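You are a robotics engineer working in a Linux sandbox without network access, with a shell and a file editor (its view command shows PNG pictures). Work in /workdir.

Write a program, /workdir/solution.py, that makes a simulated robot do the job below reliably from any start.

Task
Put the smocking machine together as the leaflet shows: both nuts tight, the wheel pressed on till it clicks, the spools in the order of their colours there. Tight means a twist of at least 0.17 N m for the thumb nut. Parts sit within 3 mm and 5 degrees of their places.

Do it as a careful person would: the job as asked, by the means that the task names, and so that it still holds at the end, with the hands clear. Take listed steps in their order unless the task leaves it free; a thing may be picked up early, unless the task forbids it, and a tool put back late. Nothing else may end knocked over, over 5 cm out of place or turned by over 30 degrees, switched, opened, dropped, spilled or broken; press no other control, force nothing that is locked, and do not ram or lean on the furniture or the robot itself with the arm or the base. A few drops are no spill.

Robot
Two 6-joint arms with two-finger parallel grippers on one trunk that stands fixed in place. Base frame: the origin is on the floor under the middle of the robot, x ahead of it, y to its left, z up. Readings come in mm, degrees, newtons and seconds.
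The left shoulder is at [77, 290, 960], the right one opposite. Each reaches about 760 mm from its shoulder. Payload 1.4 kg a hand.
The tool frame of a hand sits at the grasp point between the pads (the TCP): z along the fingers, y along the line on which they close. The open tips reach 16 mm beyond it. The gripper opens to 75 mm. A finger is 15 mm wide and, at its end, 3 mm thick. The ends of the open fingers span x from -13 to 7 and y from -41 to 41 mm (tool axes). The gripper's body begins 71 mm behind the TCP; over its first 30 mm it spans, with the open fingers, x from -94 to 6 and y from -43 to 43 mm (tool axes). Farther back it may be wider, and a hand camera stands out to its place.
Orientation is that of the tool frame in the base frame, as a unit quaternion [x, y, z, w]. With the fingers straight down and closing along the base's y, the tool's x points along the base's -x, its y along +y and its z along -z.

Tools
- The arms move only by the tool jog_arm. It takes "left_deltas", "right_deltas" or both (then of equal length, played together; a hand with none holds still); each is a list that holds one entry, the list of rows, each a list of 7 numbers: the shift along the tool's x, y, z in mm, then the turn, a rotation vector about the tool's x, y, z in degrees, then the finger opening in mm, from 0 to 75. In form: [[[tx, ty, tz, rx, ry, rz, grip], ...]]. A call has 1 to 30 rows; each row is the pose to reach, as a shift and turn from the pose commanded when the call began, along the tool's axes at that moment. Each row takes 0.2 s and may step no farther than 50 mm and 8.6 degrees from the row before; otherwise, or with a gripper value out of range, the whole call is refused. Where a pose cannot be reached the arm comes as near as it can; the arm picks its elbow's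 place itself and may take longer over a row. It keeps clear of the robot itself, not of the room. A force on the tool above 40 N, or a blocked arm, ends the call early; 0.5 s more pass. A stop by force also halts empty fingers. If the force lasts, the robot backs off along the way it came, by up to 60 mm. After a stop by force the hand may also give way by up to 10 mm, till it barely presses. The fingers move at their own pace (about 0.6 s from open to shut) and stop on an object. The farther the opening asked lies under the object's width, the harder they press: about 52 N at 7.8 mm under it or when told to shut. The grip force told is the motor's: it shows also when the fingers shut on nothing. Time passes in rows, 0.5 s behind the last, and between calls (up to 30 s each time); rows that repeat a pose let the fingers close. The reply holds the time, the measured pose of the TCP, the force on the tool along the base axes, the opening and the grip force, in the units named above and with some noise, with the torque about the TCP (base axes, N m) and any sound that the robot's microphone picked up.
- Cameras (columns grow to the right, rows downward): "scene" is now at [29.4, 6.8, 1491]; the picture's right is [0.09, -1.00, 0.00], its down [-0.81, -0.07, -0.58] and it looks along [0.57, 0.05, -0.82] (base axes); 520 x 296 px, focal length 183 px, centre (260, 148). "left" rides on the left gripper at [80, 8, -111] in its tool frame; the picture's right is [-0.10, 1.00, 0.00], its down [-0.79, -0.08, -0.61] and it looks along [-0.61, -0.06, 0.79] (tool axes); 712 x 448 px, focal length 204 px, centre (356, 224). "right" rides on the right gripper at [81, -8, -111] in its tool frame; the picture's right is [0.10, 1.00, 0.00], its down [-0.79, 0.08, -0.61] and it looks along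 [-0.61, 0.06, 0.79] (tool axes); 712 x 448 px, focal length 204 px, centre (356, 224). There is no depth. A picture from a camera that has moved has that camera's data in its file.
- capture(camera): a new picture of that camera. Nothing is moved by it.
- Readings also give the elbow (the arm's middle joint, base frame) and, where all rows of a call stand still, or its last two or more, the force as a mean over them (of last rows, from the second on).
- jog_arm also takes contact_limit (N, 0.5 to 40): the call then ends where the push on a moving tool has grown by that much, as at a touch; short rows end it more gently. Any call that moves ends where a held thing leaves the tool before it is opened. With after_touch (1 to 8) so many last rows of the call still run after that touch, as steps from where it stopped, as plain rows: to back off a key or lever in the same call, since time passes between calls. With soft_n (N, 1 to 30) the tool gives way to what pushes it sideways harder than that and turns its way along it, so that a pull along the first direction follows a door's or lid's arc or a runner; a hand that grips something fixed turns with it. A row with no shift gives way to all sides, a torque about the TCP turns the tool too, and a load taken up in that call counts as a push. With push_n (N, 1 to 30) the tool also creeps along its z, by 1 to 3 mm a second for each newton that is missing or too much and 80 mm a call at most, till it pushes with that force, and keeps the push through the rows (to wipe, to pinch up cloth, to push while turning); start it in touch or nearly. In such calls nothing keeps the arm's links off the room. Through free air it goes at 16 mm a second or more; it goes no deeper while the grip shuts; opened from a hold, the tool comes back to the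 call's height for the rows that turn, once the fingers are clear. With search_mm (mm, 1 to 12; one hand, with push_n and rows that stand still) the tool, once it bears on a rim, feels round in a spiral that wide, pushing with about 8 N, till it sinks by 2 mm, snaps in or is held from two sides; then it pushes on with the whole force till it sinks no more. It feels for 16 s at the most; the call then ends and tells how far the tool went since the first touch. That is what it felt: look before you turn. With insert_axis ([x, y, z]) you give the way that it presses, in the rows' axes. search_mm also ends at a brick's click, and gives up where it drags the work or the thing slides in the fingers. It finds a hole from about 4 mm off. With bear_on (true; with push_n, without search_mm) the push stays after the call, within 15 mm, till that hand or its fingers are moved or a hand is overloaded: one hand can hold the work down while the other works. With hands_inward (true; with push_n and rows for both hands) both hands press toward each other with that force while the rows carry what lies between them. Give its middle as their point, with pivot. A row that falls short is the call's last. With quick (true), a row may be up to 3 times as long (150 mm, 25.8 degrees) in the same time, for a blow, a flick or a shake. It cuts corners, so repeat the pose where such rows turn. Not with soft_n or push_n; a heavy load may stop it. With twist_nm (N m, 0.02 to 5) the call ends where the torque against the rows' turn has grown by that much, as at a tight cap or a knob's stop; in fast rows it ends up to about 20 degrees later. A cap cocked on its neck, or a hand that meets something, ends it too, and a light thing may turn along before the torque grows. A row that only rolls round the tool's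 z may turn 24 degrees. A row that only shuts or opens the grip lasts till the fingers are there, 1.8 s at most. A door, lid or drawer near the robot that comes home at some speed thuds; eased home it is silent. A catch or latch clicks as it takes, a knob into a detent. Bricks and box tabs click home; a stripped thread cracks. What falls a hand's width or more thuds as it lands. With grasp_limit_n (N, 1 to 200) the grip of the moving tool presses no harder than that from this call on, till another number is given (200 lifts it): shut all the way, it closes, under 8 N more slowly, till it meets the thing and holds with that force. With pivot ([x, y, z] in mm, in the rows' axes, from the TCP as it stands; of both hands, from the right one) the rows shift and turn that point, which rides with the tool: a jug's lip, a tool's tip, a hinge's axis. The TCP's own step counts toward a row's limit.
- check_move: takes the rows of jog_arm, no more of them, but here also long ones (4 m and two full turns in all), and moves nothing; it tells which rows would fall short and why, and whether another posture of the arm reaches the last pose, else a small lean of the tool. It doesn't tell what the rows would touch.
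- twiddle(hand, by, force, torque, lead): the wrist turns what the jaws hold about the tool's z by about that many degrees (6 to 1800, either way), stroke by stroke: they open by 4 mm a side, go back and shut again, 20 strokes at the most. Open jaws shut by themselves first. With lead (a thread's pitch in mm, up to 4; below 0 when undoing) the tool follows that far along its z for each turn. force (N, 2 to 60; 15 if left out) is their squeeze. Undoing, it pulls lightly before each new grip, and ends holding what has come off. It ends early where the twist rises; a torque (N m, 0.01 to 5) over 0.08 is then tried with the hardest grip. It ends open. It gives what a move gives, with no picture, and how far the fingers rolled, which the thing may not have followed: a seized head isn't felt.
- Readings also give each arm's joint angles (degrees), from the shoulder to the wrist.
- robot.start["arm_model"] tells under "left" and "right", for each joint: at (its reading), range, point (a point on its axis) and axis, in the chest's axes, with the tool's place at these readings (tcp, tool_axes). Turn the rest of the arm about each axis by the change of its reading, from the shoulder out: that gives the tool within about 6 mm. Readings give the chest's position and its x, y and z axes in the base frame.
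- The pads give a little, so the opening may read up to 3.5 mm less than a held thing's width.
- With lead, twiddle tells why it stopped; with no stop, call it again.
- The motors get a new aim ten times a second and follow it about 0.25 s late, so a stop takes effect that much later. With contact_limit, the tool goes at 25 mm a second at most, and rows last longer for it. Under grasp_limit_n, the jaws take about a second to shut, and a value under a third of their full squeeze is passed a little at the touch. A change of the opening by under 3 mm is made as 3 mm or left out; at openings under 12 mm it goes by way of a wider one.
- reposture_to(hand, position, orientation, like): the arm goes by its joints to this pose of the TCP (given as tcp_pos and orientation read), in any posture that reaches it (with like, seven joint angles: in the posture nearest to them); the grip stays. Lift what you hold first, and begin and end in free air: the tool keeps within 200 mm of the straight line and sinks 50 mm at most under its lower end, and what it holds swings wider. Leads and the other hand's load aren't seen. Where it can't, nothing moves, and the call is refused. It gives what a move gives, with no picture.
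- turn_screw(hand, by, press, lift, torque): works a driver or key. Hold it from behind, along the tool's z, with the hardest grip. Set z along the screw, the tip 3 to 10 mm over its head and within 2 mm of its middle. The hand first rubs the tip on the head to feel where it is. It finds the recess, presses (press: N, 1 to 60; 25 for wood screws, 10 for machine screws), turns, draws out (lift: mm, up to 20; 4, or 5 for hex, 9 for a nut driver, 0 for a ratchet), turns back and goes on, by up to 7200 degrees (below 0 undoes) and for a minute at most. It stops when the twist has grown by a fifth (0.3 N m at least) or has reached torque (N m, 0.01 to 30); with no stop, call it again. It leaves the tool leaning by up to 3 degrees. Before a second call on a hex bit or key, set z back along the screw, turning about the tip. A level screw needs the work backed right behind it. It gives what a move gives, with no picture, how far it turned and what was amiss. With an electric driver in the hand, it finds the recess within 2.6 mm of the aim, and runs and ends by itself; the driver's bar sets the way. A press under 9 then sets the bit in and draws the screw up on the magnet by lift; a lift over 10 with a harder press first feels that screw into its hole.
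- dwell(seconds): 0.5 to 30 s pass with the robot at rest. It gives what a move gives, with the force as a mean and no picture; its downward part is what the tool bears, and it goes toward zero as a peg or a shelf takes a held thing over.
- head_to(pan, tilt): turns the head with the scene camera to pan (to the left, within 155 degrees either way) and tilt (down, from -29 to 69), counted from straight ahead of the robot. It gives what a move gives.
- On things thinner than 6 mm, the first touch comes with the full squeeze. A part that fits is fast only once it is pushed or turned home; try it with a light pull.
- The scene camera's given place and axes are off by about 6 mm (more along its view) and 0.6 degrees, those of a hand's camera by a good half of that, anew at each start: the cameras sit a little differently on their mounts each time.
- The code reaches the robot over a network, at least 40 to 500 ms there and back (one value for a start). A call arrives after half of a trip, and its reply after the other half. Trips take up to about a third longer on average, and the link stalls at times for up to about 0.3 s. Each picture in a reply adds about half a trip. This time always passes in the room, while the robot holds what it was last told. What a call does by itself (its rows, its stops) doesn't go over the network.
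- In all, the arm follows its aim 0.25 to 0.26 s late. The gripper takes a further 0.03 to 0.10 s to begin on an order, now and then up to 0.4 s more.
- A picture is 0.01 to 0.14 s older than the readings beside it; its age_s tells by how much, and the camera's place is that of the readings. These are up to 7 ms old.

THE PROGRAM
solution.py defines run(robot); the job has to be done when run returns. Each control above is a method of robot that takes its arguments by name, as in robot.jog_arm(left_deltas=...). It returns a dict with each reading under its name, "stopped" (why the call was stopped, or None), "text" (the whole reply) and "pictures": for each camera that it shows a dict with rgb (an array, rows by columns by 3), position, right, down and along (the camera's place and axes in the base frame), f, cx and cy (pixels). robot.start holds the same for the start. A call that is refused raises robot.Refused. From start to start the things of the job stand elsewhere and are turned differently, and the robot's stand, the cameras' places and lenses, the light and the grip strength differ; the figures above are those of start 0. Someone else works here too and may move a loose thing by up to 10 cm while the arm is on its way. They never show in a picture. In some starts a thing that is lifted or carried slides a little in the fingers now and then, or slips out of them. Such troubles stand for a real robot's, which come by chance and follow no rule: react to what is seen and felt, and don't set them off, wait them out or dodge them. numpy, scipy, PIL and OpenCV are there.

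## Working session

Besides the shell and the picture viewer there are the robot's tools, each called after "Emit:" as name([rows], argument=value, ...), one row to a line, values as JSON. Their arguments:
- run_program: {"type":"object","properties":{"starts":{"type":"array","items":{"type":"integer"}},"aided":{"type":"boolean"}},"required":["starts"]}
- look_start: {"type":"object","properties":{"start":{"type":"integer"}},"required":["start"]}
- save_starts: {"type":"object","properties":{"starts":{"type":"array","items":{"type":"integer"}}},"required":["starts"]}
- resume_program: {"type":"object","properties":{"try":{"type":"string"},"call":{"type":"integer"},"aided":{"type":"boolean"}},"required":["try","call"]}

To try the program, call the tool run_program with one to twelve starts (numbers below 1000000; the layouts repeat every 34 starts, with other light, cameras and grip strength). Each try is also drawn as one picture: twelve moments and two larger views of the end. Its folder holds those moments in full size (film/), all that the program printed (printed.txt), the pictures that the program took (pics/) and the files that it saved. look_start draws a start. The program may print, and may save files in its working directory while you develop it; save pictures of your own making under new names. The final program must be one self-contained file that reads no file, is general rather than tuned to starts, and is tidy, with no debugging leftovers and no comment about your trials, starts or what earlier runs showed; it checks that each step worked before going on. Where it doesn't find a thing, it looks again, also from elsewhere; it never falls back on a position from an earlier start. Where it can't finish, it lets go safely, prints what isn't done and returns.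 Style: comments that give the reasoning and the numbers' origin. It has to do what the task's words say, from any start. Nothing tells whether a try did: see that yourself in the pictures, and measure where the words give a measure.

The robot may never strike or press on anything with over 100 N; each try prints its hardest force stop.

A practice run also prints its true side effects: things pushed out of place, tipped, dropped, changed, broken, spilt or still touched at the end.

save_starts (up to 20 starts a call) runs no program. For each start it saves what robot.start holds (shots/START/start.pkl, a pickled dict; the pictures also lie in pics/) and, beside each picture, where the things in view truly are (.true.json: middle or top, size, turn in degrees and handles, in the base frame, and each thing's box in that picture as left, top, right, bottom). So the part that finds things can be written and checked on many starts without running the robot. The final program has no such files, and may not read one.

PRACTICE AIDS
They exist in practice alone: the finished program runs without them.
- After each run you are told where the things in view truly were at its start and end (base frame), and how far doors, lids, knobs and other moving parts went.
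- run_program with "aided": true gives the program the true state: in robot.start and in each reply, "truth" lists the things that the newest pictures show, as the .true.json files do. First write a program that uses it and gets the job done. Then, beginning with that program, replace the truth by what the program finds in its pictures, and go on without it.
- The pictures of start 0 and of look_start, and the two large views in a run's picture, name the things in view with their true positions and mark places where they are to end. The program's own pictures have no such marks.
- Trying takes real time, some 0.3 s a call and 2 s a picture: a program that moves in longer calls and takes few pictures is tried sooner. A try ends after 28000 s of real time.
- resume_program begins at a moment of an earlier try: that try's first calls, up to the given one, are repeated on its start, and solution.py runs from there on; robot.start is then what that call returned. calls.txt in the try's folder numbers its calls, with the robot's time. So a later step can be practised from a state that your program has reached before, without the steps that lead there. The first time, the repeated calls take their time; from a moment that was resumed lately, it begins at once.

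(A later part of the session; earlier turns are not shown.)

Emit:
run_program(starts=[277,279,281,283,286,288,292,294,296,297,300,301], aided=true)

```text
start 277: the program ran to its end; ended at 2053 s after 773 calls; force stops 0; side effects: none; picture: runs/035_start277/film.png
truly, at the start (base frame, mm): slotted cheek middle [460.0, 285.0, 793.0], turned -90.0 degrees; bearing block middle [391.0, 482.0, 747.0], turned -169.0 degrees; top strap middle [228.0, 280.0, 753.0], turned 115.0 degrees; slotted cheek middle [460.0, 215.0, 793.0], turned -90.0 degrees; bearing block middle [382.0, 428.0, 747.0], turned -91.0 degrees; top strap middle [392.0, 151.0, 753.0], turned 19.0 degrees; drive roller middle [410.0, -260.0, 767.0], turned 180.0 degrees; top roller middle [480.0, -250.0, 767.0], turned 180.0 degrees; gathering spool middle [487.0, 130.0, 764.0], turned 111.0 degrees; gathering spool middle [324.0, 288.0, 764.0], turned 104.0 degrees; gathering spool middle [334.0, 142.0, 764.0], turned -57.0 degrees; gathering spool middle [357.0, 350.0, 764.0], turned -79.0 degrees; gathering spool middle [443.0, 357.0, 764.0], turned 107.0 degrees; thumb nut middle [357.0, -157.0, 756.0], turned 102.0 degrees; thumb nut middle [221.0, -21.0, 756.0], turned -161.0 degrees; hand wheel middle [287.0, -320.0, 773.0], turned 180.0 degrees
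truly, at the end (base frame, mm): slotted cheek middle [435.0, 85.0, 795.0], turned -90.0 degrees; bearing block middle [434.0, 86.0, 800.0], turned 90.0 degrees; top strap middle [434.0, 85.0, 824.0], turned 90.0 degrees; slotted cheek middle [435.0, -85.0, 795.0], turned -90.0 degrees; bearing block middle [435.0, -84.0, 800.0], turned -90.0 degrees; top strap middle [434.0, -85.0, 824.0], turned 90.0 degrees; drive roller middle [435.0, -9.0, 787.0], turned 180.0 degrees; top roller middle [435.0, 0.0, 813.0], turned -180.0 degrees; gathering spool middle [362.0, 80.0, 780.0], turned -69.0 degrees; gathering spool middle [362.0, 41.0, 780.0], turned -26.0 degrees; gathering spool middle [363.0, 1.0, 780.0], turned 142.0 degrees; gathering spool middle [363.0, -39.0, 780.0], turned -142.0 degrees; gathering spool middle [363.0, -79.0, 780.0], turned 139.0 degrees; thumb nut middle [451.0, -85.0, 836.0], turned 46.0 degrees; thumb nut middle [451.0, 85.0, 836.0], turned 78.0 degrees; hand wheel middle [435.0, -110.0, 787.0], turned -180.0 degrees
left top strap: the top strap is not where it was
the machine is put together
clock 2053 calls 773 real 3512 cpu 283

start 279: the program ran to its end; ended at 2070 s after 814 calls; force stops 0; side effects: none; picture: runs/035_start279/film.png
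truly, at the start (base frame, mm): slotted cheek middle [510.0, 185.0, 793.0], turned -90.0 degrees; bearing block middle [389.0, 179.0, 756.0], turned -164.0 degrees; top strap middle [255.0, 134.0, 744.0], turned -17.0 degrees; slotted cheek middle [510.0, 115.0, 793.0], turned -90.0 degrees; bearing block middle [510.0, 270.0, 756.0], turned 30.0 degrees; top strap middle [373.0, 61.0, 753.0], turned -20.0 degrees; drive roller middle [460.0, -360.0, 767.0], turned 180.0 degrees; top roller middle [530.0, -350.0, 767.0], turned 180.0 degrees; gathering spool middle [510.0, 34.0, 764.0], turned 101.0 degrees; gathering spool middle [384.0, 280.0, 764.0], turned 41.0 degrees; gathering spool middle [330.0, 50.0, 764.0], turned -90.0 degrees; gathering spool middle [306.0, 203.0, 764.0], turned -90.0 degrees; gathering spool middle [410.0, 222.0, 764.0], turned -76.0 degrees; thumb nut middle [360.0, -255.0, 756.0], turned -135.0 degrees; thumb nut middle [313.0, -181.0, 756.0], turned -173.0 degrees; hand wheel middle [336.0, -420.0, 773.0], turned 180.0 degrees
truly, at the end (base frame, mm): slotted cheek middle [485.0, -15.0, 795.0], turned -90.0 degrees; top strap middle [485.0, -15.0, 824.0], turned -91.0 degrees; slotted cheek middle [485.0, -185.0, 795.0], turned -90.0 degrees; bearing block middle [485.0, -14.0, 800.0], turned 90.0 degrees; top strap middle [485.0, -186.0, 824.0], turned -90.0 degrees; drive roller middle [485.0, -109.0, 787.0], turned 180.0 degrees; top roller middle [485.0, -100.0, 813.0], turned -180.0 degrees; gathering spool middle [413.0, -19.0, 780.0], turned 83.0 degrees; gathering spool middle [413.0, -59.0, 780.0], turned -86.0 degrees; gathering spool middle [413.0, -99.0, 780.0], turned 161.0 degrees; gathering spool middle [412.0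, -140.0, 780.0], turned 151.0 degrees; gathering spool middle [413.0, -181.0, 780.0], turned -36.0 degrees; thumb nut middle [502.0, -185.0, 836.0], turned -121.0 degrees; thumb nut middle [501.0, -15.0, 836.0], turned 128.0 degrees; hand wheel middle [486.0, -210.0, 787.0], turned -180.0 degrees; smocking machine base middle [460.0, -100.0, 768.0], turned -90.0 degrees
the machine is put together
clock 2070 calls 814 real 3826 cpu 329

start 281: the program ran to its end; ended at 2145 s after 793 calls; force stops 0; side effects: none; picture: runs/035_start281/film.png
truly, at the start (base frame, mm): slotted cheek middle [510.0, 285.0, 793.0], turned -90.0 degrees; bearing block middle [494.0, 389.0, 756.0], turned -121.0 degrees; top strap middle [248.0, 354.0, 744.0], turned 180.0 degrees; slotted cheek middle [510.0, 215.0, 793.0], turned -90.0 degrees; bearing block middle [376.0, 450.0, 747.0], turned -41.0 degrees; top strap middle [437.0, 198.0, 753.0], turned -25.0 degrees; drive roller middle [460.0, -260.0, 767.0], turned 180.0 degrees; top roller middle [530.0, -250.0, 767.0], turned 180.0 degrees; gathering spool middle [334.0, 174.0, 764.0], turned 83.0 degrees; gathering spool middle [445.0, 274.0, 764.0], turned 145.0 degrees; gathering spool middle [539.0, 128.0, 764.0], turned -87.0 degrees; gathering spool middle [402.0, 350.0, 764.0], turned -64.0 degrees; gathering spool middle [307.0, 303.0, 764.0], turned 141.0 degrees; thumb nut middle [321.0, -58.0, 756.0], turned -61.0 degrees; thumb nut middle [300.0, -230.0, 756.0], turned -94.0 degrees; hand wheel middle [336.0, -320.0, 773.0], turned 180.0 degrees
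truly, at the end (base frame, mm): slotted cheek middle [486.0, 84.0, 795.0], turned -90.0 degrees; bearing block middle [484.0, -86.0, 800.0], turned -90.0 degrees; top strap middle [485.0, 84.0, 824.0], turned 89.0 degrees; slotted cheek middle [484.0, -86.0, 795.0], turned -90.0 degrees; bearing block middle [485.0, 84.0, 800.0], turned -90.0 degrees; top strap middle [485.0, -86.0, 824.0], turned -90.0 degrees; drive roller middle [485.0, -10.0, 787.0], turned 0.0 degrees; top roller middle [485.0, -1.0, 813.0], turned 0.0 degrees; gathering spool middle [412.0, 80.0, 780.0], turned 4.0 degrees; gathering spool middle [413.0, 41.0, 780.0], turned -58.0 degrees; gathering spool middle [413.0, 0.0, 780.0], turned 116.0 degrees; gathering spool middle [412.0, -39.0, 780.0], turned -162.0 degrees; gathering spool middle [412.0, -79.0, 780.0], turned 22.0 degrees; thumb nut middle [501.0, -86.0, 836.0], turned -113.0 degrees; thumb nut middle [502.0, 84.0, 836.0], turned -140.0 degrees; hand wheel middle [484.0, -111.0, 787.0], turned 180.0 degrees
drive roller: stopped in row 8 (right hand): the held thing left the tool; the commanded pose is now the measured one
the machine is put together
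clock 2145 calls 793 real 3693 cpu 290

start 283: the program ran to its end; ended at 2104 s after 792 calls; force stops 0; side effects: none; picture: runs/035_start283/film.png
truly, at the start (base frame, mm): slotted cheek middle [510.0, 285.0, 793.0], turned -90.0 degrees; bearing block middle [422.0, 475.0, 747.0], turned 132.0 degrees; top strap middle [295.0, -33.0, 753.0], turned 97.0 degrees; slotted cheek middle [510.0, 215.0, 793.0], turned -90.0 degrees; bearing block middle [369.0, 295.0, 756.0], turned 151.0 degrees; top strap middle [466.0, 143.0, 753.0], turned -13.0 degrees; drive roller middle [460.0, -260.0, 767.0], turned 180.0 degrees; top roller middle [530.0, -250.0, 767.0], turned 180.0 degrees; gathering spool middle [447.0, 207.0, 764.0], turned 149.0 degrees; gathering spool middle [347.0, 421.0, 751.0], turned -2.0 degrees; gathering spool middle [376.0, 208.0, 764.0], turned 2.0 degrees; gathering spool middle [411.0, 366.0, 764.0], turned -41.0 degrees; gathering spool middle [310.0, 271.0, 764.0], turned 77.0 degrees; thumb nut middle [332.0, -72.0, 756.0], turned 18.0 degrees; thumb nut middle [277.0, -140.0, 756.0], turned -29.0 degrees; hand wheel middle [337.0, -320.0, 773.0], turned 180.0 degrees
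truly, at the end (base frame, mm): slotted cheek middle [486.0, 85.0, 795.0], turned -90.0 degrees; bearing block middle [485.0, 85.0, 800.0], turned 90.0 degrees; top strap middle [486.0, -84.0, 824.0], turned 90.0 degrees; slotted cheek middle [486.0, -85.0, 795.0], turned -90.0 degrees; bearing block middle [485.0, -85.0, 800.0], turned 90.0 degrees; top strap middle [486.0, 85.0, 824.0], turned 90.0 degrees; drive roller middle [486.0, -11.0, 787.0], turned 0.0 degrees; top roller middle [485.0, 0.0, 813.0], turned 0.0 degrees; gathering spool middle [412.0, 80.0, 780.0], turned 132.0 degrees; gathering spool middle [413.0, 40.0, 780.0], turned -50.0 degrees; gathering spool middle [414.0, 0.0, 780.0], turned -109.0 degrees; gathering spool middle [413.0, -39.0, 780.0], turned -121.0 degrees; gathering spool middle [412.0, -79.0, 780.0], turned -45.0 degrees; thumb nut middle [502.0, -85.0, 836.0], turned -16.0 degrees; thumb nut middle [502.0, 85.0, 836.0], turned 14.0 degrees; hand wheel middle [485.0, -112.0, 787.0], turned 180.0 degrees
the machine is put together
clock 2104 calls 792 real 3658 cpu 292

start 286: the program ran to its end; ended at 2596 s after 928 calls; force stops 0; side effects: none; picture: runs/035_start286/film.png
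truly, at the start (base frame, mm): slotted cheek middle [560.0, 235.0, 793.0], turned -90.0 degrees; bearing block middle [438.0, 384.0, 747.0], turned -137.0 degrees; top strap middle [348.0, -113.0, 753.0], turned -99.0 degrees; slotted cheek middle [560.0, 165.0, 793.0], turned -90.0 degrees; bearing block middle [486.0, 292.0, 756.0], turned -76.0 degrees; top strap middle [564.0, 95.0, 753.0], turned -20.0 degrees; drive roller middle [510.0, -310.0, 767.0], turned 180.0 degrees; top roller middle [580.0, -300.0, 767.0], turned 180.0 degrees; gathering spool middle [419.0, 145.0, 764.0], turned 140.0 degrees; gathering spool middle [422.0, 338.0, 764.0], turned -126.0 degrees; gathering spool middle [466.0, 155.0, 764.0], turned -156.0 degrees; gathering spool middle [414.0, 254.0, 764.0], turned 93.0 degrees; gathering spool middle [520.0, 405.0, 755.0], turned 150.0 degrees; thumb nut middle [448.0, -187.0, 756.0], turned -159.0 degrees; thumb nut middle [343.0, 1.0, 756.0], turned 171.0 degrees; hand wheel middle [386.0, -370.0, 773.0], turned 180.0 degrees
truly, at the end (base frame, mm): slotted cheek middle [535.0, 36.0, 795.0], turned -90.0 degrees; bearing block middle [535.0, 36.0, 800.0], turned -90.0 degrees; top strap middle [537.0, -134.0, 824.0], turned -89.0 degrees; slotted cheek middle [536.0, -134.0, 795.0], turned -90.0 degrees; bearing block middle [536.0, -134.0, 800.0], turned -90.0 degrees; top strap middle [535.0, 36.0, 824.0], turned 90.0 degrees; drive roller middle [536.0, -59.0, 787.0], turned 0.0 degrees; top roller middle [536.0, -48.0, 813.0], turned -180.0 degrees; gathering spool middle [463.0, 31.0, 780.0], turned 1.0 degrees; gathering spool middle [463.0, -9.0, 780.0], turned -85.0 degrees; gathering spool middle [464.0, -50.0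, 780.0], turned 99.0 degrees; gathering spool middle [464.0, -89.0, 780.0], turned -16.0 degrees; gathering spool middle [464.0, -129.0, 780.0], turned 80.0 degrees; thumb nut middle [553.0, -134.0, 836.0], turned 171.0 degrees; thumb nut middle [552.0, 36.0, 836.0], turned 94.0 degrees; hand wheel middle [536.0, -160.0, 787.0], turned -180.0 degrees
the machine is put together
clock 2596 calls 928 real 4385 cpu 349

start 288: the program ran to its end; ended at 2065 s after 822 calls; force stops 0; side effects: none; picture: runs/035_start288/film.png
truly, at the start (base frame, mm): slotted cheek middle [460.0, 285.0, 793.0], turned -90.0 degrees; bearing block middle [426.0, 355.0, 756.0], turned 123.0 degrees; top strap middle [240.0, 327.0, 753.0], turned 38.0 degrees; slotted cheek middle [460.0, 215.0, 793.0], turned -90.0 degrees; bearing block middle [301.0, 251.0, 756.0], turned 156.0 degrees; top strap middle [360.0, 160.0, 753.0], turned -90.0 degrees; drive roller middle [410.0, -260.0, 767.0], turned 180.0 degrees; top roller middle [480.0, -250.0, 767.0], turned 180.0 degrees; gathering spool middle [280.0, 200.0, 764.0], turned -90.0 degrees; gathering spool middle [398.0, 477.0, 755.0], turned 59.0 degrees; gathering spool middle [280.0, 150.0, 764.0], turned -90.0 degrees; gathering spool middle [337.0, 481.0, 755.0], turned -145.0 degrees; gathering spool middle [364.0, 326.0, 764.0], turned -93.0 degrees; thumb nut middle [331.0, -168.0, 756.0], turned -169.0 degrees; thumb nut middle [360.0, -369.0, 756.0], turned 31.0 degrees; hand wheel middle [286.0, -320.0, 773.0], turned 180.0 degrees
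truly, at the end (base frame, mm): slotted cheek middle [436.0, 85.0, 795.0], turned -90.0 degrees; bearing block middle [435.0, 86.0, 800.0], turned 90.0 degrees; top strap middle [436.0, 85.0, 824.0], turned 90.0 degrees; slotted cheek middle [434.0, -85.0, 795.0], turned -90.0 degrees; bearing block middle [434.0, -85.0, 800.0], turned 90.0 degrees; top strap middle [433.0, -85.0, 824.0], turned -90.0 degrees; drive roller middle [434.0, -10.0, 787.0], turned 179.0 degrees; top roller middle [435.0, 1.0, 813.0], turned 179.0 degrees; gathering spool middle [363.0, 81.0, 780.0], turned 70.0 degrees; gathering spool middle [363.0, 41.0, 780.0], turned 168.0 degrees; gathering spool middle [363.0, 1.0, 780.0], turned 87.0 degrees; gathering spool middle [363.0, -39.0, 780.0], turned -17.0 degrees; gathering spool middle [362.0, -79.0, 780.0], turned 175.0 degrees; thumb nut middle [450.0, -85.0, 836.0], turned 74.0 degrees; thumb nut middle [452.0, 85.0, 836.0], turned 0.0 degrees; hand wheel middle [433.0, -110.0, 787.0], turned 179.0 degrees
spool 2 from the left: the spool is not where it was
the machine is put together
clock 2064 calls 822 real 3362 cpu 305

start 292: the program ran to its end; ended at 2150 s after 815 calls; force stops 0; side effects: none; picture: runs/035_start292/film.png
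truly, at the start (base frame, mm): slotted cheek middle [610.0, 285.0, 793.0], turned -90.0 degrees; bearing block middle [431.0, 393.0, 756.0], turned -137.0 degrees; top strap middle [417.0, -70.0, 753.0], turned 20.0 degrees; slotted cheek middle [610.0, 215.0, 793.0], turned -90.0 degrees; bearing block middle [547.0, 334.0, 756.0], turned -104.0 degrees; top strap middle [544.0, 206.0, 753.0], turned 121.0 degrees; drive roller middle [560.0, -260.0, 767.0], turned 180.0 degrees; top roller middle [630.0, -250.0, 767.0], turned 180.0 degrees; gathering spool middle [455.0, 163.0, 764.0], turned 145.0 degrees; gathering spool middle [535.0, 397.0, 764.0], turned 120.0 degrees; gathering spool middle [602.0, 133.0, 764.0], turned 81.0 degrees; gathering spool middle [438.0, 328.0, 764.0], turned 143.0 degrees; gathering spool middle [550.0, 268.0, 764.0], turned 140.0 degrees; thumb nut middle [472.0, -135.0, 756.0], turned -62.0 degrees; thumb nut middle [477.0, -233.0, 756.0], turned -172.0 degrees; hand wheel middle [437.0, -320.0, 773.0], turned 180.0 degrees
truly, at the end (base frame, mm): slotted cheek middle [586.0, 86.0, 795.0], turned -90.0 degrees; bearing block middle [585.0, 86.0, 800.0], turned -90.0 degrees; top strap middle [585.0, -84.0, 824.0], turned -90.0 degrees; slotted cheek middle [585.0, -84.0, 795.0], turned -90.0 degrees; bearing block middle [585.0, -84.0, 800.0], turned -90.0 degrees; top strap middle [586.0, 86.0, 824.0], turned 90.0 degrees; drive roller middle [585.0, -8.0, 787.0], turned 0.0 degrees; top roller middle [586.0, 0.0, 813.0], turned 180.0 degrees; gathering spool middle [513.0, 81.0, 780.0], turned 23.0 degrees; gathering spool middle [513.0, 41.0, 780.0], turned 150.0 degrees; gathering spool middle [513.0, 1.0, 780.0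], turned 63.0 degrees; gathering spool middle [513.0, -38.0, 780.0], turned -177.0 degrees; gathering spool middle [513.0, -78.0, 780.0], turned 139.0 degrees; thumb nut middle [601.0, -84.0, 836.0], turned -87.0 degrees; thumb nut middle [602.0, 86.0, 836.0], turned 168.0 degrees; hand wheel middle [585.0, -108.0, 787.0], turned 0.0 degrees
the machine is put together
clock 2150 calls 815 real 4281 cpu 338

start 294: the program ran to its end; ended at 485 s after 130 calls; force stops 8, the hardest at 47 N; side effects: none; picture: runs/035_start294/film.png
truly, at the start (base frame, mm): slotted cheek middle [510.0, 285.0, 793.0], turned -90.0 degrees; bearing block middle [322.0, 391.0, 756.0], turned 163.0 degrees; top strap middle [315.0, 126.0, 753.0], turned -3.0 degrees; slotted cheek middle [510.0, 215.0, 793.0], turned -90.0 degrees; bearing block middle [406.0, 465.0, 747.0], turned -120.0 degrees; top strap middle [330.0, -77.0, 753.0], turned -8.0 degrees; drive roller middle [460.0, -260.0, 767.0], turned 180.0 degrees; top roller middle [530.0, -250.0, 767.0], turned 180.0 degrees; gathering spool middle [330.0, 200.0, 764.0], turned -90.0 degrees; gathering spool middle [515.0, 383.0, 764.0], turned -25.0 degrees; gathering spool middle [456.0, 150.0, 764.0], turned 117.0 degrees; gathering spool middle [419.0, 391.0, 764.0], turned 15.0 degrees; gathering spool middle [518.0, 333.0, 764.0], turned 66.0 degrees; thumb nut middle [381.0, -189.0, 756.0], turned 58.0 degrees; thumb nut middle [289.0, -61.0, 756.0], turned -172.0 degrees; hand wheel middle [336.0, -320.0, 773.0], turned 180.0 degrees
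truly, at the end (base frame, mm): slotted cheek middle [618.0, 495.0, 46.0], turned 78.0 degrees; bearing block middle [322.0, 391.0, 756.0], turned 163.0 degrees; top strap middle [315.0, 126.0, 753.0], turned -3.0 degrees; slotted cheek middle [485.0, -86.0, 795.0], turned -89.0 degrees; bearing block middle [406.0, 465.0, 747.0], turned -120.0 degrees; top strap middle [330.0, -77.0, 753.0], turned -8.0 degrees; drive roller middle [460.0, -260.0, 767.0], turned 180.0 degrees; top roller middle [530.0, -250.0, 767.0], turned 180.0 degrees; gathering spool middle [330.0, 200.0, 764.0], turned -90.0 degrees; gathering spool middle [515.0, 383.0, 764.0], turned -25.0 degrees; gathering spool middle [456.0, 150.0, 764.0], turned 117.0 degrees; gathering spool middle [419.0, 391.0, 764.0], turned 15.0 degrees; gathering spool middle [518.0, 333.0, 764.0], turned 66.0 degrees; thumb nut middle [381.0, -189.0, 756.0], turned 58.0 degrees; thumb nut middle [289.0, -61.0, 756.0], turned -172.0 degrees; hand wheel middle [336.0, -320.0, 773.0], turned 180.0 degrees
left cheek: the left hand does not get to its place
left cheek: stopped in row 14 (left hand): the force on the tool passed its limit at 40 N (the readings are from after the stop); the commanded pose is now the measured one
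left cheek: stopped in row 5 (left hand): the force on the tool passed its limit at 45 N (the readings are from after the stop); the commanded pose is now the measured one
left cheek: stopped in row 5 (left hand): the force on the tool passed its limit at 43 N (the readings are from after the stop); the commanded pose is now the measured one
left cheek: stopped in row 7 (left hand): the force on the tool passed its limit at 45 N (the readings are from after the stop); the commanded pose is now the measured one
left cheek: stopped in row 6 (left hand): the force on the tool passed its limit at 42 N (the readings are from after the stop); the commanded pose is now the measured one
left cheek: stopped in row 8 (left hand): the force on the tool passed its limit at 45 N (the readings are from after the stop); the commanded pose is now the measured one
giving up: stopped in row 8 (left hand): the force on the tool passed its limit at 45 N (the readings are from after the stop); the commanded pose is now the measured one
while leaving: stopped in row 5 (left hand): the force on the tool passed its limit at 47 N (the readings are from after the stop); the commanded pose is now the measured one
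while leaving: stopped in row 7 (left hand): the force on the tool passed its limit at 41 N (the readings are from after the stop); the commanded pose is now the measured one
not done: left cheek, drive roller, right bearing block, left bearing block, top roller, right top strap, left top strap, right thumb nut, left thumb nut, hand wheel, spool 1 from the left, spool 2 from the left, spool 3 from the left, spool 4 from the left, spool 5 from the left
clock 485 calls 130 real 1508 cpu 267

start 296: the program ran to its end; ended at 2529 s after 914 calls; force stops 0; side effects: none; picture: runs/035_start296/film.png
truly, at the start (base frame, mm): slotted cheek middle [560.0, 335.0, 793.0], turned -90.0 degrees; bearing block middle [436.0, 545.0, 747.0], turned 152.0 degrees; top strap middle [609.0, 352.0, 753.0], turned -3.0 degrees; slotted cheek middle [560.0, 265.0, 793.0], turned -90.0 degrees; bearing block middle [413.0, 344.0, 756.0], turned 139.0 degrees; top strap middle [483.0, 197.0, 753.0], turned 36.0 degrees; drive roller middle [510.0, -210.0, 767.0], turned 180.0 degrees; top roller middle [580.0, -200.0, 767.0], turned 180.0 degrees; gathering spool middle [578.0, 193.0, 764.0], turned 133.0 degrees; gathering spool middle [430.0, 430.0, 764.0], turned 140.0 degrees; gathering spool middle [409.0, 244.0, 764.0], turned 104.0 degrees; gathering spool middle [522.0, 530.0, 755.0], turned -123.0 degrees; gathering spool middle [530.0, 437.0, 764.0], turned -179.0 degrees; thumb nut middle [377.0, -64.0, 756.0], turned 127.0 degrees; thumb nut middle [324.0, -243.0, 756.0], turned 119.0 degrees; hand wheel middle [386.0, -270.0, 773.0], turned 180.0 degrees
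truly, at the end (base frame, mm): slotted cheek middle [536.0, 135.0, 795.0], turned -90.0 degrees; bearing block middle [536.0, 135.0, 800.0], turned 90.0 degrees; top strap middle [536.0, 135.0, 824.0], turned -90.0 degrees; slotted cheek middle [536.0, -35.0, 795.0], turned -90.0 degrees; bearing block middle [537.0, -36.0, 800.0], turned 90.0 degrees; top strap middle [536.0, -36.0, 824.0], turned 90.0 degrees; drive roller middle [536.0, 40.0, 787.0], turned 0.0 degrees; top roller middle [536.0, 49.0, 813.0], turned -180.0 degrees; gathering spool middle [464.0, 131.0, 780.0], turned 76.0 degrees; gathering spool middle [465.0, 90.0, 780.0], turned 91.0 degrees; gathering spool middle [463.0, 50.0, 780.0], turned 0.0 degrees; gathering spool middle [464.0, 11.0, 780.0], turned 114.0 degrees; gathering spool middle [464.0, -29.0, 780.0], turned 70.0 degrees; thumb nut middle [553.0, -35.0, 836.0], turned 89.0 degrees; thumb nut middle [552.0, 135.0, 836.0], turned -166.0 degrees; hand wheel middle [537.0, -61.0, 787.0], turned -180.0 degrees
top roller: the right hand does not get to its place
right top strap: things have moved about the top strap
the machine is put together
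clock 2529 calls 914 real 4571 cpu 381

start 297: the program ran to its end; ended at 2520 s after 893 calls; force stops 0; side effects: none; picture: runs/035_start297/film.png
truly, at the start (base frame, mm): slotted cheek middle [610.0, 285.0, 793.0], turned -90.0 degrees; bearing block middle [423.0, 326.0, 756.0], turned 167.0 degrees; slotted cheek middle [610.0, 215.0, 793.0], turned -90.0 degrees; bearing block middle [523.0, 463.0, 747.0], turned -160.0 degrees; top strap middle [586.0, 161.0, 753.0], turned 58.0 degrees; drive roller middle [560.0, -260.0, 767.0], turned 180.0 degrees; top roller middle [630.0, -250.0, 767.0], turned 180.0 degrees; gathering spool middle [430.0, 200.0, 764.0], turned -90.0 degrees; gathering spool middle [485.0, 392.0, 764.0], turned -93.0 degrees; gathering spool middle [488.0, 170.0, 764.0], turned 174.0 degrees; gathering spool middle [444.0, 475.0, 755.0], turned -41.0 degrees; gathering spool middle [466.0, 273.0, 764.0], turned 52.0 degrees; thumb nut middle [424.0, -121.0, 756.0], turned 12.0 degrees; thumb nut middle [701.0, -313.0, 752.0], turned -94.0 degrees; hand wheel middle [436.0, -320.0, 773.0], turned 180.0 degrees; smocking parts board middle [530.0, 0.0, 753.0], turned -90.0 degrees
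truly, at the end (base frame, mm): slotted cheek middle [586.0, 85.0, 795.0], turned -90.0 degrees; bearing block middle [585.0, -86.0, 800.0], turned 90.0 degrees; top strap middle [587.0, 84.0, 824.0], turned -90.0 degrees; slotted cheek middle [585.0, -85.0, 795.0], turned -90.0 degrees; bearing block middle [586.0, 84.0, 800.0], turned 90.0 degrees; top strap middle [585.0, -85.0, 824.0], turned 89.0 degrees; drive roller middle [586.0, -9.0, 787.0], turned -1.0 degrees; top roller middle [585.0, 0.0, 813.0], turned -1.0 degrees; gathering spool middle [513.0, 81.0, 780.0], turned -32.0 degrees; gathering spool middle [513.0, 41.0, 780.0], turned -41.0 degrees; gathering spool middle [513.0, 0.0, 780.0], turned 80.0 degrees; gathering spool middle [513.0, -39.0, 780.0], turned -172.0 degrees; gathering spool middle [513.0, -79.0, 780.0], turned -39.0 degrees; thumb nut middle [601.0, -85.0, 836.0], turned -50.0 degrees; thumb nut middle [603.0, 85.0, 836.0], turned -6.0 degrees; hand wheel middle [585.0, -110.0, 787.0], turned -1.0 degrees
left bearing block: the bearing block is not where it was
left top strap: the fingers did not get hold of the top strap
the machine is put together
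clock 2520 calls 893 real 4409 cpu 402

start 300: the program ran to its end; ended at 2305 s after 870 calls; force stops 0; side effects: none; picture: runs/035_start300/film.png
truly, at the start (base frame, mm): slotted cheek middle [560.0, 185.0, 793.0], turned -90.0 degrees; bearing block middle [388.0, 253.0, 756.0], turned -51.0 degrees; slotted cheek middle [560.0, 115.0, 793.0], turned -90.0 degrees; bearing block middle [394.0, 297.0, 756.0], turned -133.0 degrees; top strap middle [523.0, 47.0, 753.0], turned 180.0 degrees; drive roller middle [510.0, -360.0, 767.0], turned 180.0 degrees; top roller middle [580.0, -350.0, 767.0], turned 180.0 degrees; gathering spool middle [380.0, 100.0, 764.0], turned -90.0 degrees; gathering spool middle [547.0, 233.0, 764.0], turned 138.0 degrees; gathering spool middle [380.0, 50.0, 764.0], turned -90.0 degrees; gathering spool middle [567.0, 329.0, 755.0], turned -5.0 degrees; gathering spool middle [484.0, 156.0, 764.0], turned -48.0 degrees; thumb nut middle [413.0, -181.0, 756.0], turned 106.0 degrees; thumb nut middle [297.0, -88.0, 747.0], turned 111.0 degrees; hand wheel middle [386.0, -420.0, 773.0], turned 180.0 degrees; smocking parts board middle [480.0, -100.0, 753.0], turned -90.0 degrees
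truly, at the end (base frame, mm): slotted cheek middle [537.0, -15.0, 795.0], turned -90.0 degrees; bearing block middle [537.0, -186.0, 800.0], turned -90.0 degrees; top strap middle [538.0, -15.0, 824.0], turned -90.0 degrees; slotted cheek middle [537.0, -185.0, 795.0], turned -90.0 degrees; bearing block middle [537.0, -15.0, 800.0], turned -90.0 degrees; top strap middle [536.0, -185.0, 824.0], turned -90.0 degrees; drive roller middle [537.0, -110.0, 787.0], turned 0.0 degrees; top roller middle [536.0, -101.0, 813.0], turned 0.0 degrees; gathering spool middle [465.0, -19.0, 780.0], turned -149.0 degrees; gathering spool middle [464.0, -59.0, 780.0], turned 158.0 degrees; gathering spool middle [464.0, -99.0, 780.0], turned 170.0 degrees; gathering spool middle [464.0, -139.0, 780.0], turned 23.0 degrees; gathering spool middle [464.0, -179.0, 780.0], turned -118.0 degrees; thumb nut middle [553.0, -185.0, 836.0], turned 80.0 degrees; thumb nut middle [554.0, -15.0, 836.0], turned 74.0 degrees; hand wheel middle [537.0, -211.0, 787.0], turned 180.0 degrees
left top strap: the top strap has slid too far in the fingers
left top strap: the left top strap does not sit right
the machine is put together
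clock 2305 calls 870 real 4160 cpu 444

start 301: the program ran to its end; ended at 1936 s after 776 calls; force stops 0; side effects: none; picture: runs/035_start301/film.png
truly, at the start (base frame, mm): slotted cheek middle [460.0, 235.0, 793.0], turned -90.0 degrees; bearing block middle [314.0, 243.0, 756.0], turned -53.0 degrees; top strap middle [522.0, 285.0, 753.0], turned 134.0 degrees; slotted cheek middle [460.0, 165.0, 793.0], turned -90.0 degrees; bearing block middle [398.0, 301.0, 756.0], turned 10.0 degrees; top strap middle [485.0, 94.0, 753.0], turned 168.0 degrees; drive roller middle [410.0, -310.0, 767.0], turned 180.0 degrees; top roller middle [480.0, -300.0, 767.0], turned 180.0 degrees; gathering spool middle [397.0, 126.0, 764.0], turned -43.0 degrees; gathering spool middle [257.0, 302.0, 764.0], turned 0.0 degrees; gathering spool middle [307.0, 113.0, 764.0], turned 15.0 degrees; gathering spool middle [268.0, 389.0, 755.0], turned 2.0 degrees; gathering spool middle [350.0, 283.0, 764.0], turned -178.0 degrees; thumb nut middle [289.0, -249.0, 756.0], turned -136.0 degrees; thumb nut middle [266.0, -40.0, 756.0], turned -105.0 degrees; hand wheel middle [286.0, -370.0, 773.0], turned 180.0 degrees
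truly, at the end (base frame, mm): slotted cheek middle [437.0, 34.0, 795.0], turned -90.0 degrees; bearing block middle [436.0, -136.0, 800.0], turned -90.0 degrees; top strap middle [437.0, 34.0, 824.0], turned 90.0 degrees; slotted cheek middle [436.0, -136.0, 795.0], turned -90.0 degrees; bearing block middle [437.0, 33.0, 800.0], turned 90.0 degrees; top strap middle [436.0, -136.0, 824.0], turned -90.0 degrees; drive roller middle [436.0, -61.0, 787.0], turned 179.0 degrees; top roller middle [437.0, -51.0, 813.0], turned 180.0 degrees; gathering spool middle [365.0, 30.0, 780.0], turned 177.0 degrees; gathering spool middle [365.0, -10.0, 780.0], turned 19.0 degrees; gathering spool middle [365.0, -50.0, 780.0], turned -166.0 degrees; gathering spool middle [364.0, -90.0, 780.0], turned 4.0 degrees; gathering spool middle [363.0, -130.0, 780.0], turned 62.0 degrees; thumb nut middle [452.0, -136.0, 836.0], turned -92.0 degrees; thumb nut middle [453.0, 33.0, 836.0], turned -44.0 degrees; hand wheel middle [436.0, -161.0, 787.0], turned 180.0 degrees
left thumb nut: the thumb nut does not go in
the machine is put together
clock 1936 calls 776 real 3502 cpu 292
```

```bash
cd /workdir; cat /tmp/m1.txt | tail -n 5; ls runs/035_start294 | head -20; cut -c1-220 runs/035_start294/trace.txt | sed -n 1,400p | grep -n "" | tail -n 90
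```

```text
calls.txt
dbg_0048.jpg
dbg_0050.jpg
dbg_0052.jpg
dbg_0055.jpg
dbg_0057.jpg
dbg_0059.jpg
dbg_0061.jpg
dbg_0063.jpg
dbg_0069.jpg
dbg_0071.jpg
dbg_0074.jpg
dbg_0077.jpg
dbg_0079.jpg
dbg_0091.jpg
dbg_0096.jpg
dbg_0101.jpg
dbg_0109.jpg
dbg_0117.jpg
dbg_0122.jpg
46:  miss [ 0.07  0.36 -0.21]
47:  base 0.86 808 [-0.06 -0.26 -0.  ] [-0.06 -0.26 -0.  ]
48:look left 0.82 1158 0.83 1970 [ 0.37  0.54  0.3  -0.02  0.08  0.05]
49:sight cheek 0.68 326 [0.33 1.34 0.06 0.84 0.1  1.46] #52 T(-0.3 -0.1 -0.3)
50:  width 11.4 12.0 [-5.12  0.67  2.47]
51:  base 0.87 868 [-0.11 -0.22 -0.01] [-0.11 -0.22 -0.01]
52:look left 0.84 1224 0.85 2086 [-0.2   0.01  0.5  -0.02  0.12 -0.08]
53:  hold 0.68 257 alt 0.68 257 [ 0.3  0.   0.4  0.1 -0.5  0.3] [ 0.2 -0.   0.2  0.  -0.2  0.2] 11.4 [-0.4 -0.7 -4.8] #55 T(0.3 0.3 -0.0)
54:  base 0.76 961 [-0.07  0.03  0.04] [-0.07  0.03  0.04]
55:look left 0.85 1274 0.81 2235 [ 0.1   1.   -0.73  0.21  0.05 -0.02]
56:  hold 0.68 255 alt 0.69 261 [ 0.5 -0.4  0.6 -0.2 -0.6 -0.1] [ 0.4 -0.3  0.5 -0.2 -0.3 -0.1] 11.4 [-3.9  5.4 -0.7] #57 T(-0.6 0.4 0.1)
57:  miss [0.21 0.04 2.09]
58:  base 0.77 1032 [-0.01  0.07  0.11] [-0.01  0.07  0.11]
59:look left 0.84 1221 0.80 2246 [-0.13  0.72 -0.62  0.09  0.01 -0.09]
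60:  hold 0.68 255 alt 0.69 259 [ 0.5 -0.3  0.8 -0.2 -0.8 -0. ] [ 0.4 -0.1  0.5 -0.1 -0.4  0.2] 11.4 [-0.2  0.5  1.8] #59 T(-0.2 0.1 -0.3)
61:  base 0.79 1179 [0.01 0.18 0.08] [0.01 0.18 0.08]
62:look left 0.83 1145 0.81 2320 [-0.52 -0.24 -0.28  0.02  0.02 -0.13]
63:  hold 0.66 194 [ 0.3 -0.1  0.7 -0.1 -0.4  0.1] 11.4 [-2.7  1.8 -3.3] #61 T(-0.1 0.3 0.1)
64:  rim 12 [0. 0. 0.] 2.6 [-2.7  1.8 -3.3] [ 0.03 -0.41  0.  ] 0.0
65:  base 0.79 1190 [0.04 0.19 0.08] [0.04 0.19 0.08]
66:look left 0.82 1124 0.80 2301 [ 0.23  0.18 -0.39  0.03 -0.03  0.04]
67:  hold 0.62 180 [ 0.1 -0.1  0.4 -0.1 -0.2  0.1] 11.4 [ 4.5 -4.2  4.7] #63 T(-0.3 0.3 0.5)
68:  seat 0.2 [ 4.5 -4.2  4.7]
69:  base 0.69 1086 [-0.14 -0.08 -0.03] [-0.14 -0.08 -0.03]
70:look left 0.85 1444 0.77 2522 [-1.05 -0.23  0.22 -0.06  0.06 -0.15]
71:sits cheek 0.60 459 [ 0.94 -1.82 -0.11 -1.46 -0.26 -0.44] [0.6] [ 25. -85. 753.]
72:DONE right cheek 66 177.9
73:===== cheek [ 49.68 285.42 751.07] left 0.0 to [ 25.  85. 753.] call 66
74:look left 0.89 1134 0.87 1987 [-0.48  0.41 -0.82 -0.05  0.21 -0.07]
75:sight cheek 0.61 226 [-0.45  0.17 -0.    0.03  0.11 -0.17] #69 T(0.7 -0.4 -0.3)
76:  miss [0.39 0.08 0.85]
77:look left 0.89 1139 0.87 1972 [ 0.07  0.88 -0.17 -0.01 -0.03  0.14]
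78:sight cheek 0.58 225 [ 0.24 -0.4   0.01 -0.32  0.04 -0.67] #71 T(0.5 -0.2 -0.3)
79:  miss [0.44 0.71 0.93]
80:  miss [-0.61  0.06  0.27]
81:look left 0.88 1115 0.88 1793 [ 0.26 -0.72 -0.15  0.02 -0.02 -0.15]
82:sight cheek 0.65 311 [ 0.11  0.14  0.05  0.1  -0.01  0.31] #74 T(0.4 -0.3 -0.4)
83:  width 11.4 12.0 [-1.48 -0.3   1.4 ]
84:  base 0.89 775 [-0.12 -0.25  0.01] [-0.12 -0.25  0.01]
85:look left 0.89 1140 0.89 1904 [ 0.16  0.06 -0.15  0.02  0.03 -0.  ]
86:  hold 0.44 144 alt 0.52 181 [-4.5  0.3 -2.6  0.3  4.8  0. ] [-0.3  0.1 -0.1  0.2  0.2  0.1] 11.0 [ 4.9 -0.5 -3.6] #77 T(-1.2 -0.5 -14.7)
87:  base 0.73 1420 [ 0.22 -0.17 -0.04] [ 0.22 -0.17 -0.04]
88:look left 0.88 1638 0.80 3050 [-0.38  0.35 -0.03  0.06  0.02 -0.01]
89:  hold 0.43 143 alt 0.54 191 [-9.5  0.4 -7.5  0.6 11.8 -0.2] [-0.  -0.3 -0.1 -0.2 -0.2  0. ] 11.0 [-0.7 -0.4  5.1] #79 T(-1.1 -0.2 -15.1)
90:  miss [ 7.68 -1.54 10.27]
91:  miss [ 8.71 -1.71  9.89]
92:  miss [15.63 -1.7   4.92]
93:  miss [13.77 -1.46  3.94]
94:  miss [14.17 -1.67  3.81]
95:  miss [13.74 -1.81  3.9 ]
96:  miss [13.44 -1.81  3.79]
97:  miss [13.78 -1.74  3.83]
98:  miss [13.48 -1.76  3.86]
99:AGAIN left cheek the left hand does not get to its place 89
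100:  base 0.70 1458 [-0.1  -0.29  0.01] [-0.1  -0.29  0.01]
101:look left 0.88 1624 0.78 3081 [ 2.59  1.39  0.96 -0.19 -0.6   0.37]
102:  hold 0.37 123 alt 0.49 178 [-13.3   0.1  -6.9   0.1  14.1   0.2] [-0.   0.2  0.5  0.3  0.1  0. ] 11.0 [ 5.1 -1.1 13.8] #91 T(-9.2 -0.2 -17.4)
103:  miss [7.02 0.35 3.86]
104:  miss [ 7.8  -0.17  4.5 ]
105:  miss [5.14 0.41 2.79]
106:  miss [ 3.38 -0.52  1.4 ]
107:  base 0.68 1467 [-0.13 -0.49  0.05] [-0.13 -0.49  0.05]
108:look left 0.88 1652 0.77 3113 [ 5.48  0.6   3.06 -0.47 -1.58  0.41]
109:  hold 0.39 129 alt 0.47 152 [ 2.4  0.3 -8.  -0.  -4.   0. ] [-0.3  0.2 -0.2  0.4  0.1 -0. ] 11.0 [ 0.7  2.2 26.8] #96 T(-10.6 0.1 -16.9)
110:!! call 97 None stopped in row 14 (left hand): the force on the tool passed its limit at 40 N (the readings are from after the stop); the commanded pose is now the measured one
111:AGAIN left cheek stopped in row 14 (left hand): the force on the tool passed its limit at 40 N (the readings are from after the stop); the commanded pose is now the measured one 97
112:TROUBLE left cheek stopped in row 14 (left hand): the force on the tool passed its limit at 40 N (the readings are from after the stop); the commanded pose is now the measured one 97 257.2
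113:look left 0.85 1756 0.85 2004 [-2.22  1.37  2.17  0.03  0.33 -0.31]
114:  hold 0.34 112 alt 0.42 135 [ 4.3  0.3 -1.9  0.2 -6.  -0.2] [-0.1  0.3  0.   0.4  0.  -0. ] 11.0 [-0.2  2.3 36.9] #101 T(-13.4 0.1 -15.6)
115:!! call 102 None stopped in row 5 (left hand): the force on the tool passed its limit at 45 N (the readings are from after the stop); the commanded pose is now the measured one
116:TROUBLE left cheek stopped in row 5 (left hand): the force on the tool passed its limit at 45 N (the readings are from after the stop); the commanded pose is now the measured one 102 291.5
117:!! call 105 None stopped in row 5 (left hand): the force on the tool passed its limit at 43 N (the readings are from after the stop); the commanded pose is now the measured one
118:TROUBLE left cheek stopped in row 5 (left hand): the force on the tool passed its limit at 43 N (the readings are from after the stop); the commanded pose is now the measured one 105 319.3
119:look left 0.70 1388 0.70 1388 [ 3.21  2.98 -1.04  0.12  0.57 -0.32]
120:  hold 0.37 121 alt 0.48 155 [ 5.1  0.4 -1.4  0.2 -7.  -0.6] [-0.1  0.3  0.   0.4 -0.  -0.1] 11.0 [-2.1  2.  31.5] #109 T(-18.4 -1.4 -15.3)
121:!! call 110 None stopped in row 7 (left hand): the force on the tool passed its limit at 45 N (the readings are from after the stop); the commanded pose is now the measured one
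122:TROUBLE left cheek stopped in row 7 (left hand): the force on the tool passed its limit at 45 N (the readings are from after the stop); the commanded pose is now the measured one 110 350.7
123:!! call 113 None stopped in row 6 (left hand): the force on the tool passed its limit at 42 N (the readings are from after the stop); the commanded pose is now the measured one
124:TROUBLE left cheek stopped in row 6 (left hand): the force on the tool passed its limit at 42 N (the readings are from after the stop); the commanded pose is now the measured one 113 379.1
125:look left 0.71 1373 0.71 1373 [ 2.38  2.35 -0.36  0.09  0.38 -0.03]
126:  hold 0.38 124 alt 0.47 147 [  8.9   0.2   1.6   0.1 -11.1  -1.1] [ 0.1  0.3  0.4  0.4 -0.  -0.1] 11.0 [-1.   2.7 31.7] #117 T(-18.8 -1.0 -15.5)
127:!! call 118 None stopped in row 8 (left hand): the force on the tool passed its limit at 45 N (the readings are from after the stop); the commanded pose is now the measured one
128:TROUBLE left cheek stopped in row 8 (left hand): the force on the tool passed its limit at 45 N (the readings are from after the stop); the commanded pose is now the measured one 118 411.1
129:look left 0.72 1360 0.72 1360 [-2.58 -2.34  0.65 -0.11 -0.3  -0.01]
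130:  hold 0.36 119 alt 0.45 140 [ 10.6  -0.    3.3   0.1 -12.9  -1.4] [-0.1  0.3  0.2  0.5  0.1 -0.1] 11.0 [-1.3  3.6 39. ] #122 T(-14.7 1.0 -14.3)
131:!! call 123 None stopped in row 5 (left hand): the force on the tool passed its limit at 47 N (the readings are from after the stop); the commanded pose is now the measured one
132:!! call 126 None stopped in row 7 (left hand): the force on the tool passed its limit at 41 N (the readings are from after the stop); the commanded pose is now the measured one
133:!! call 128 thud, thud None
134:!! call 129 thud None
135:END clock 485 calls 130 real 1508 cpu 267
```

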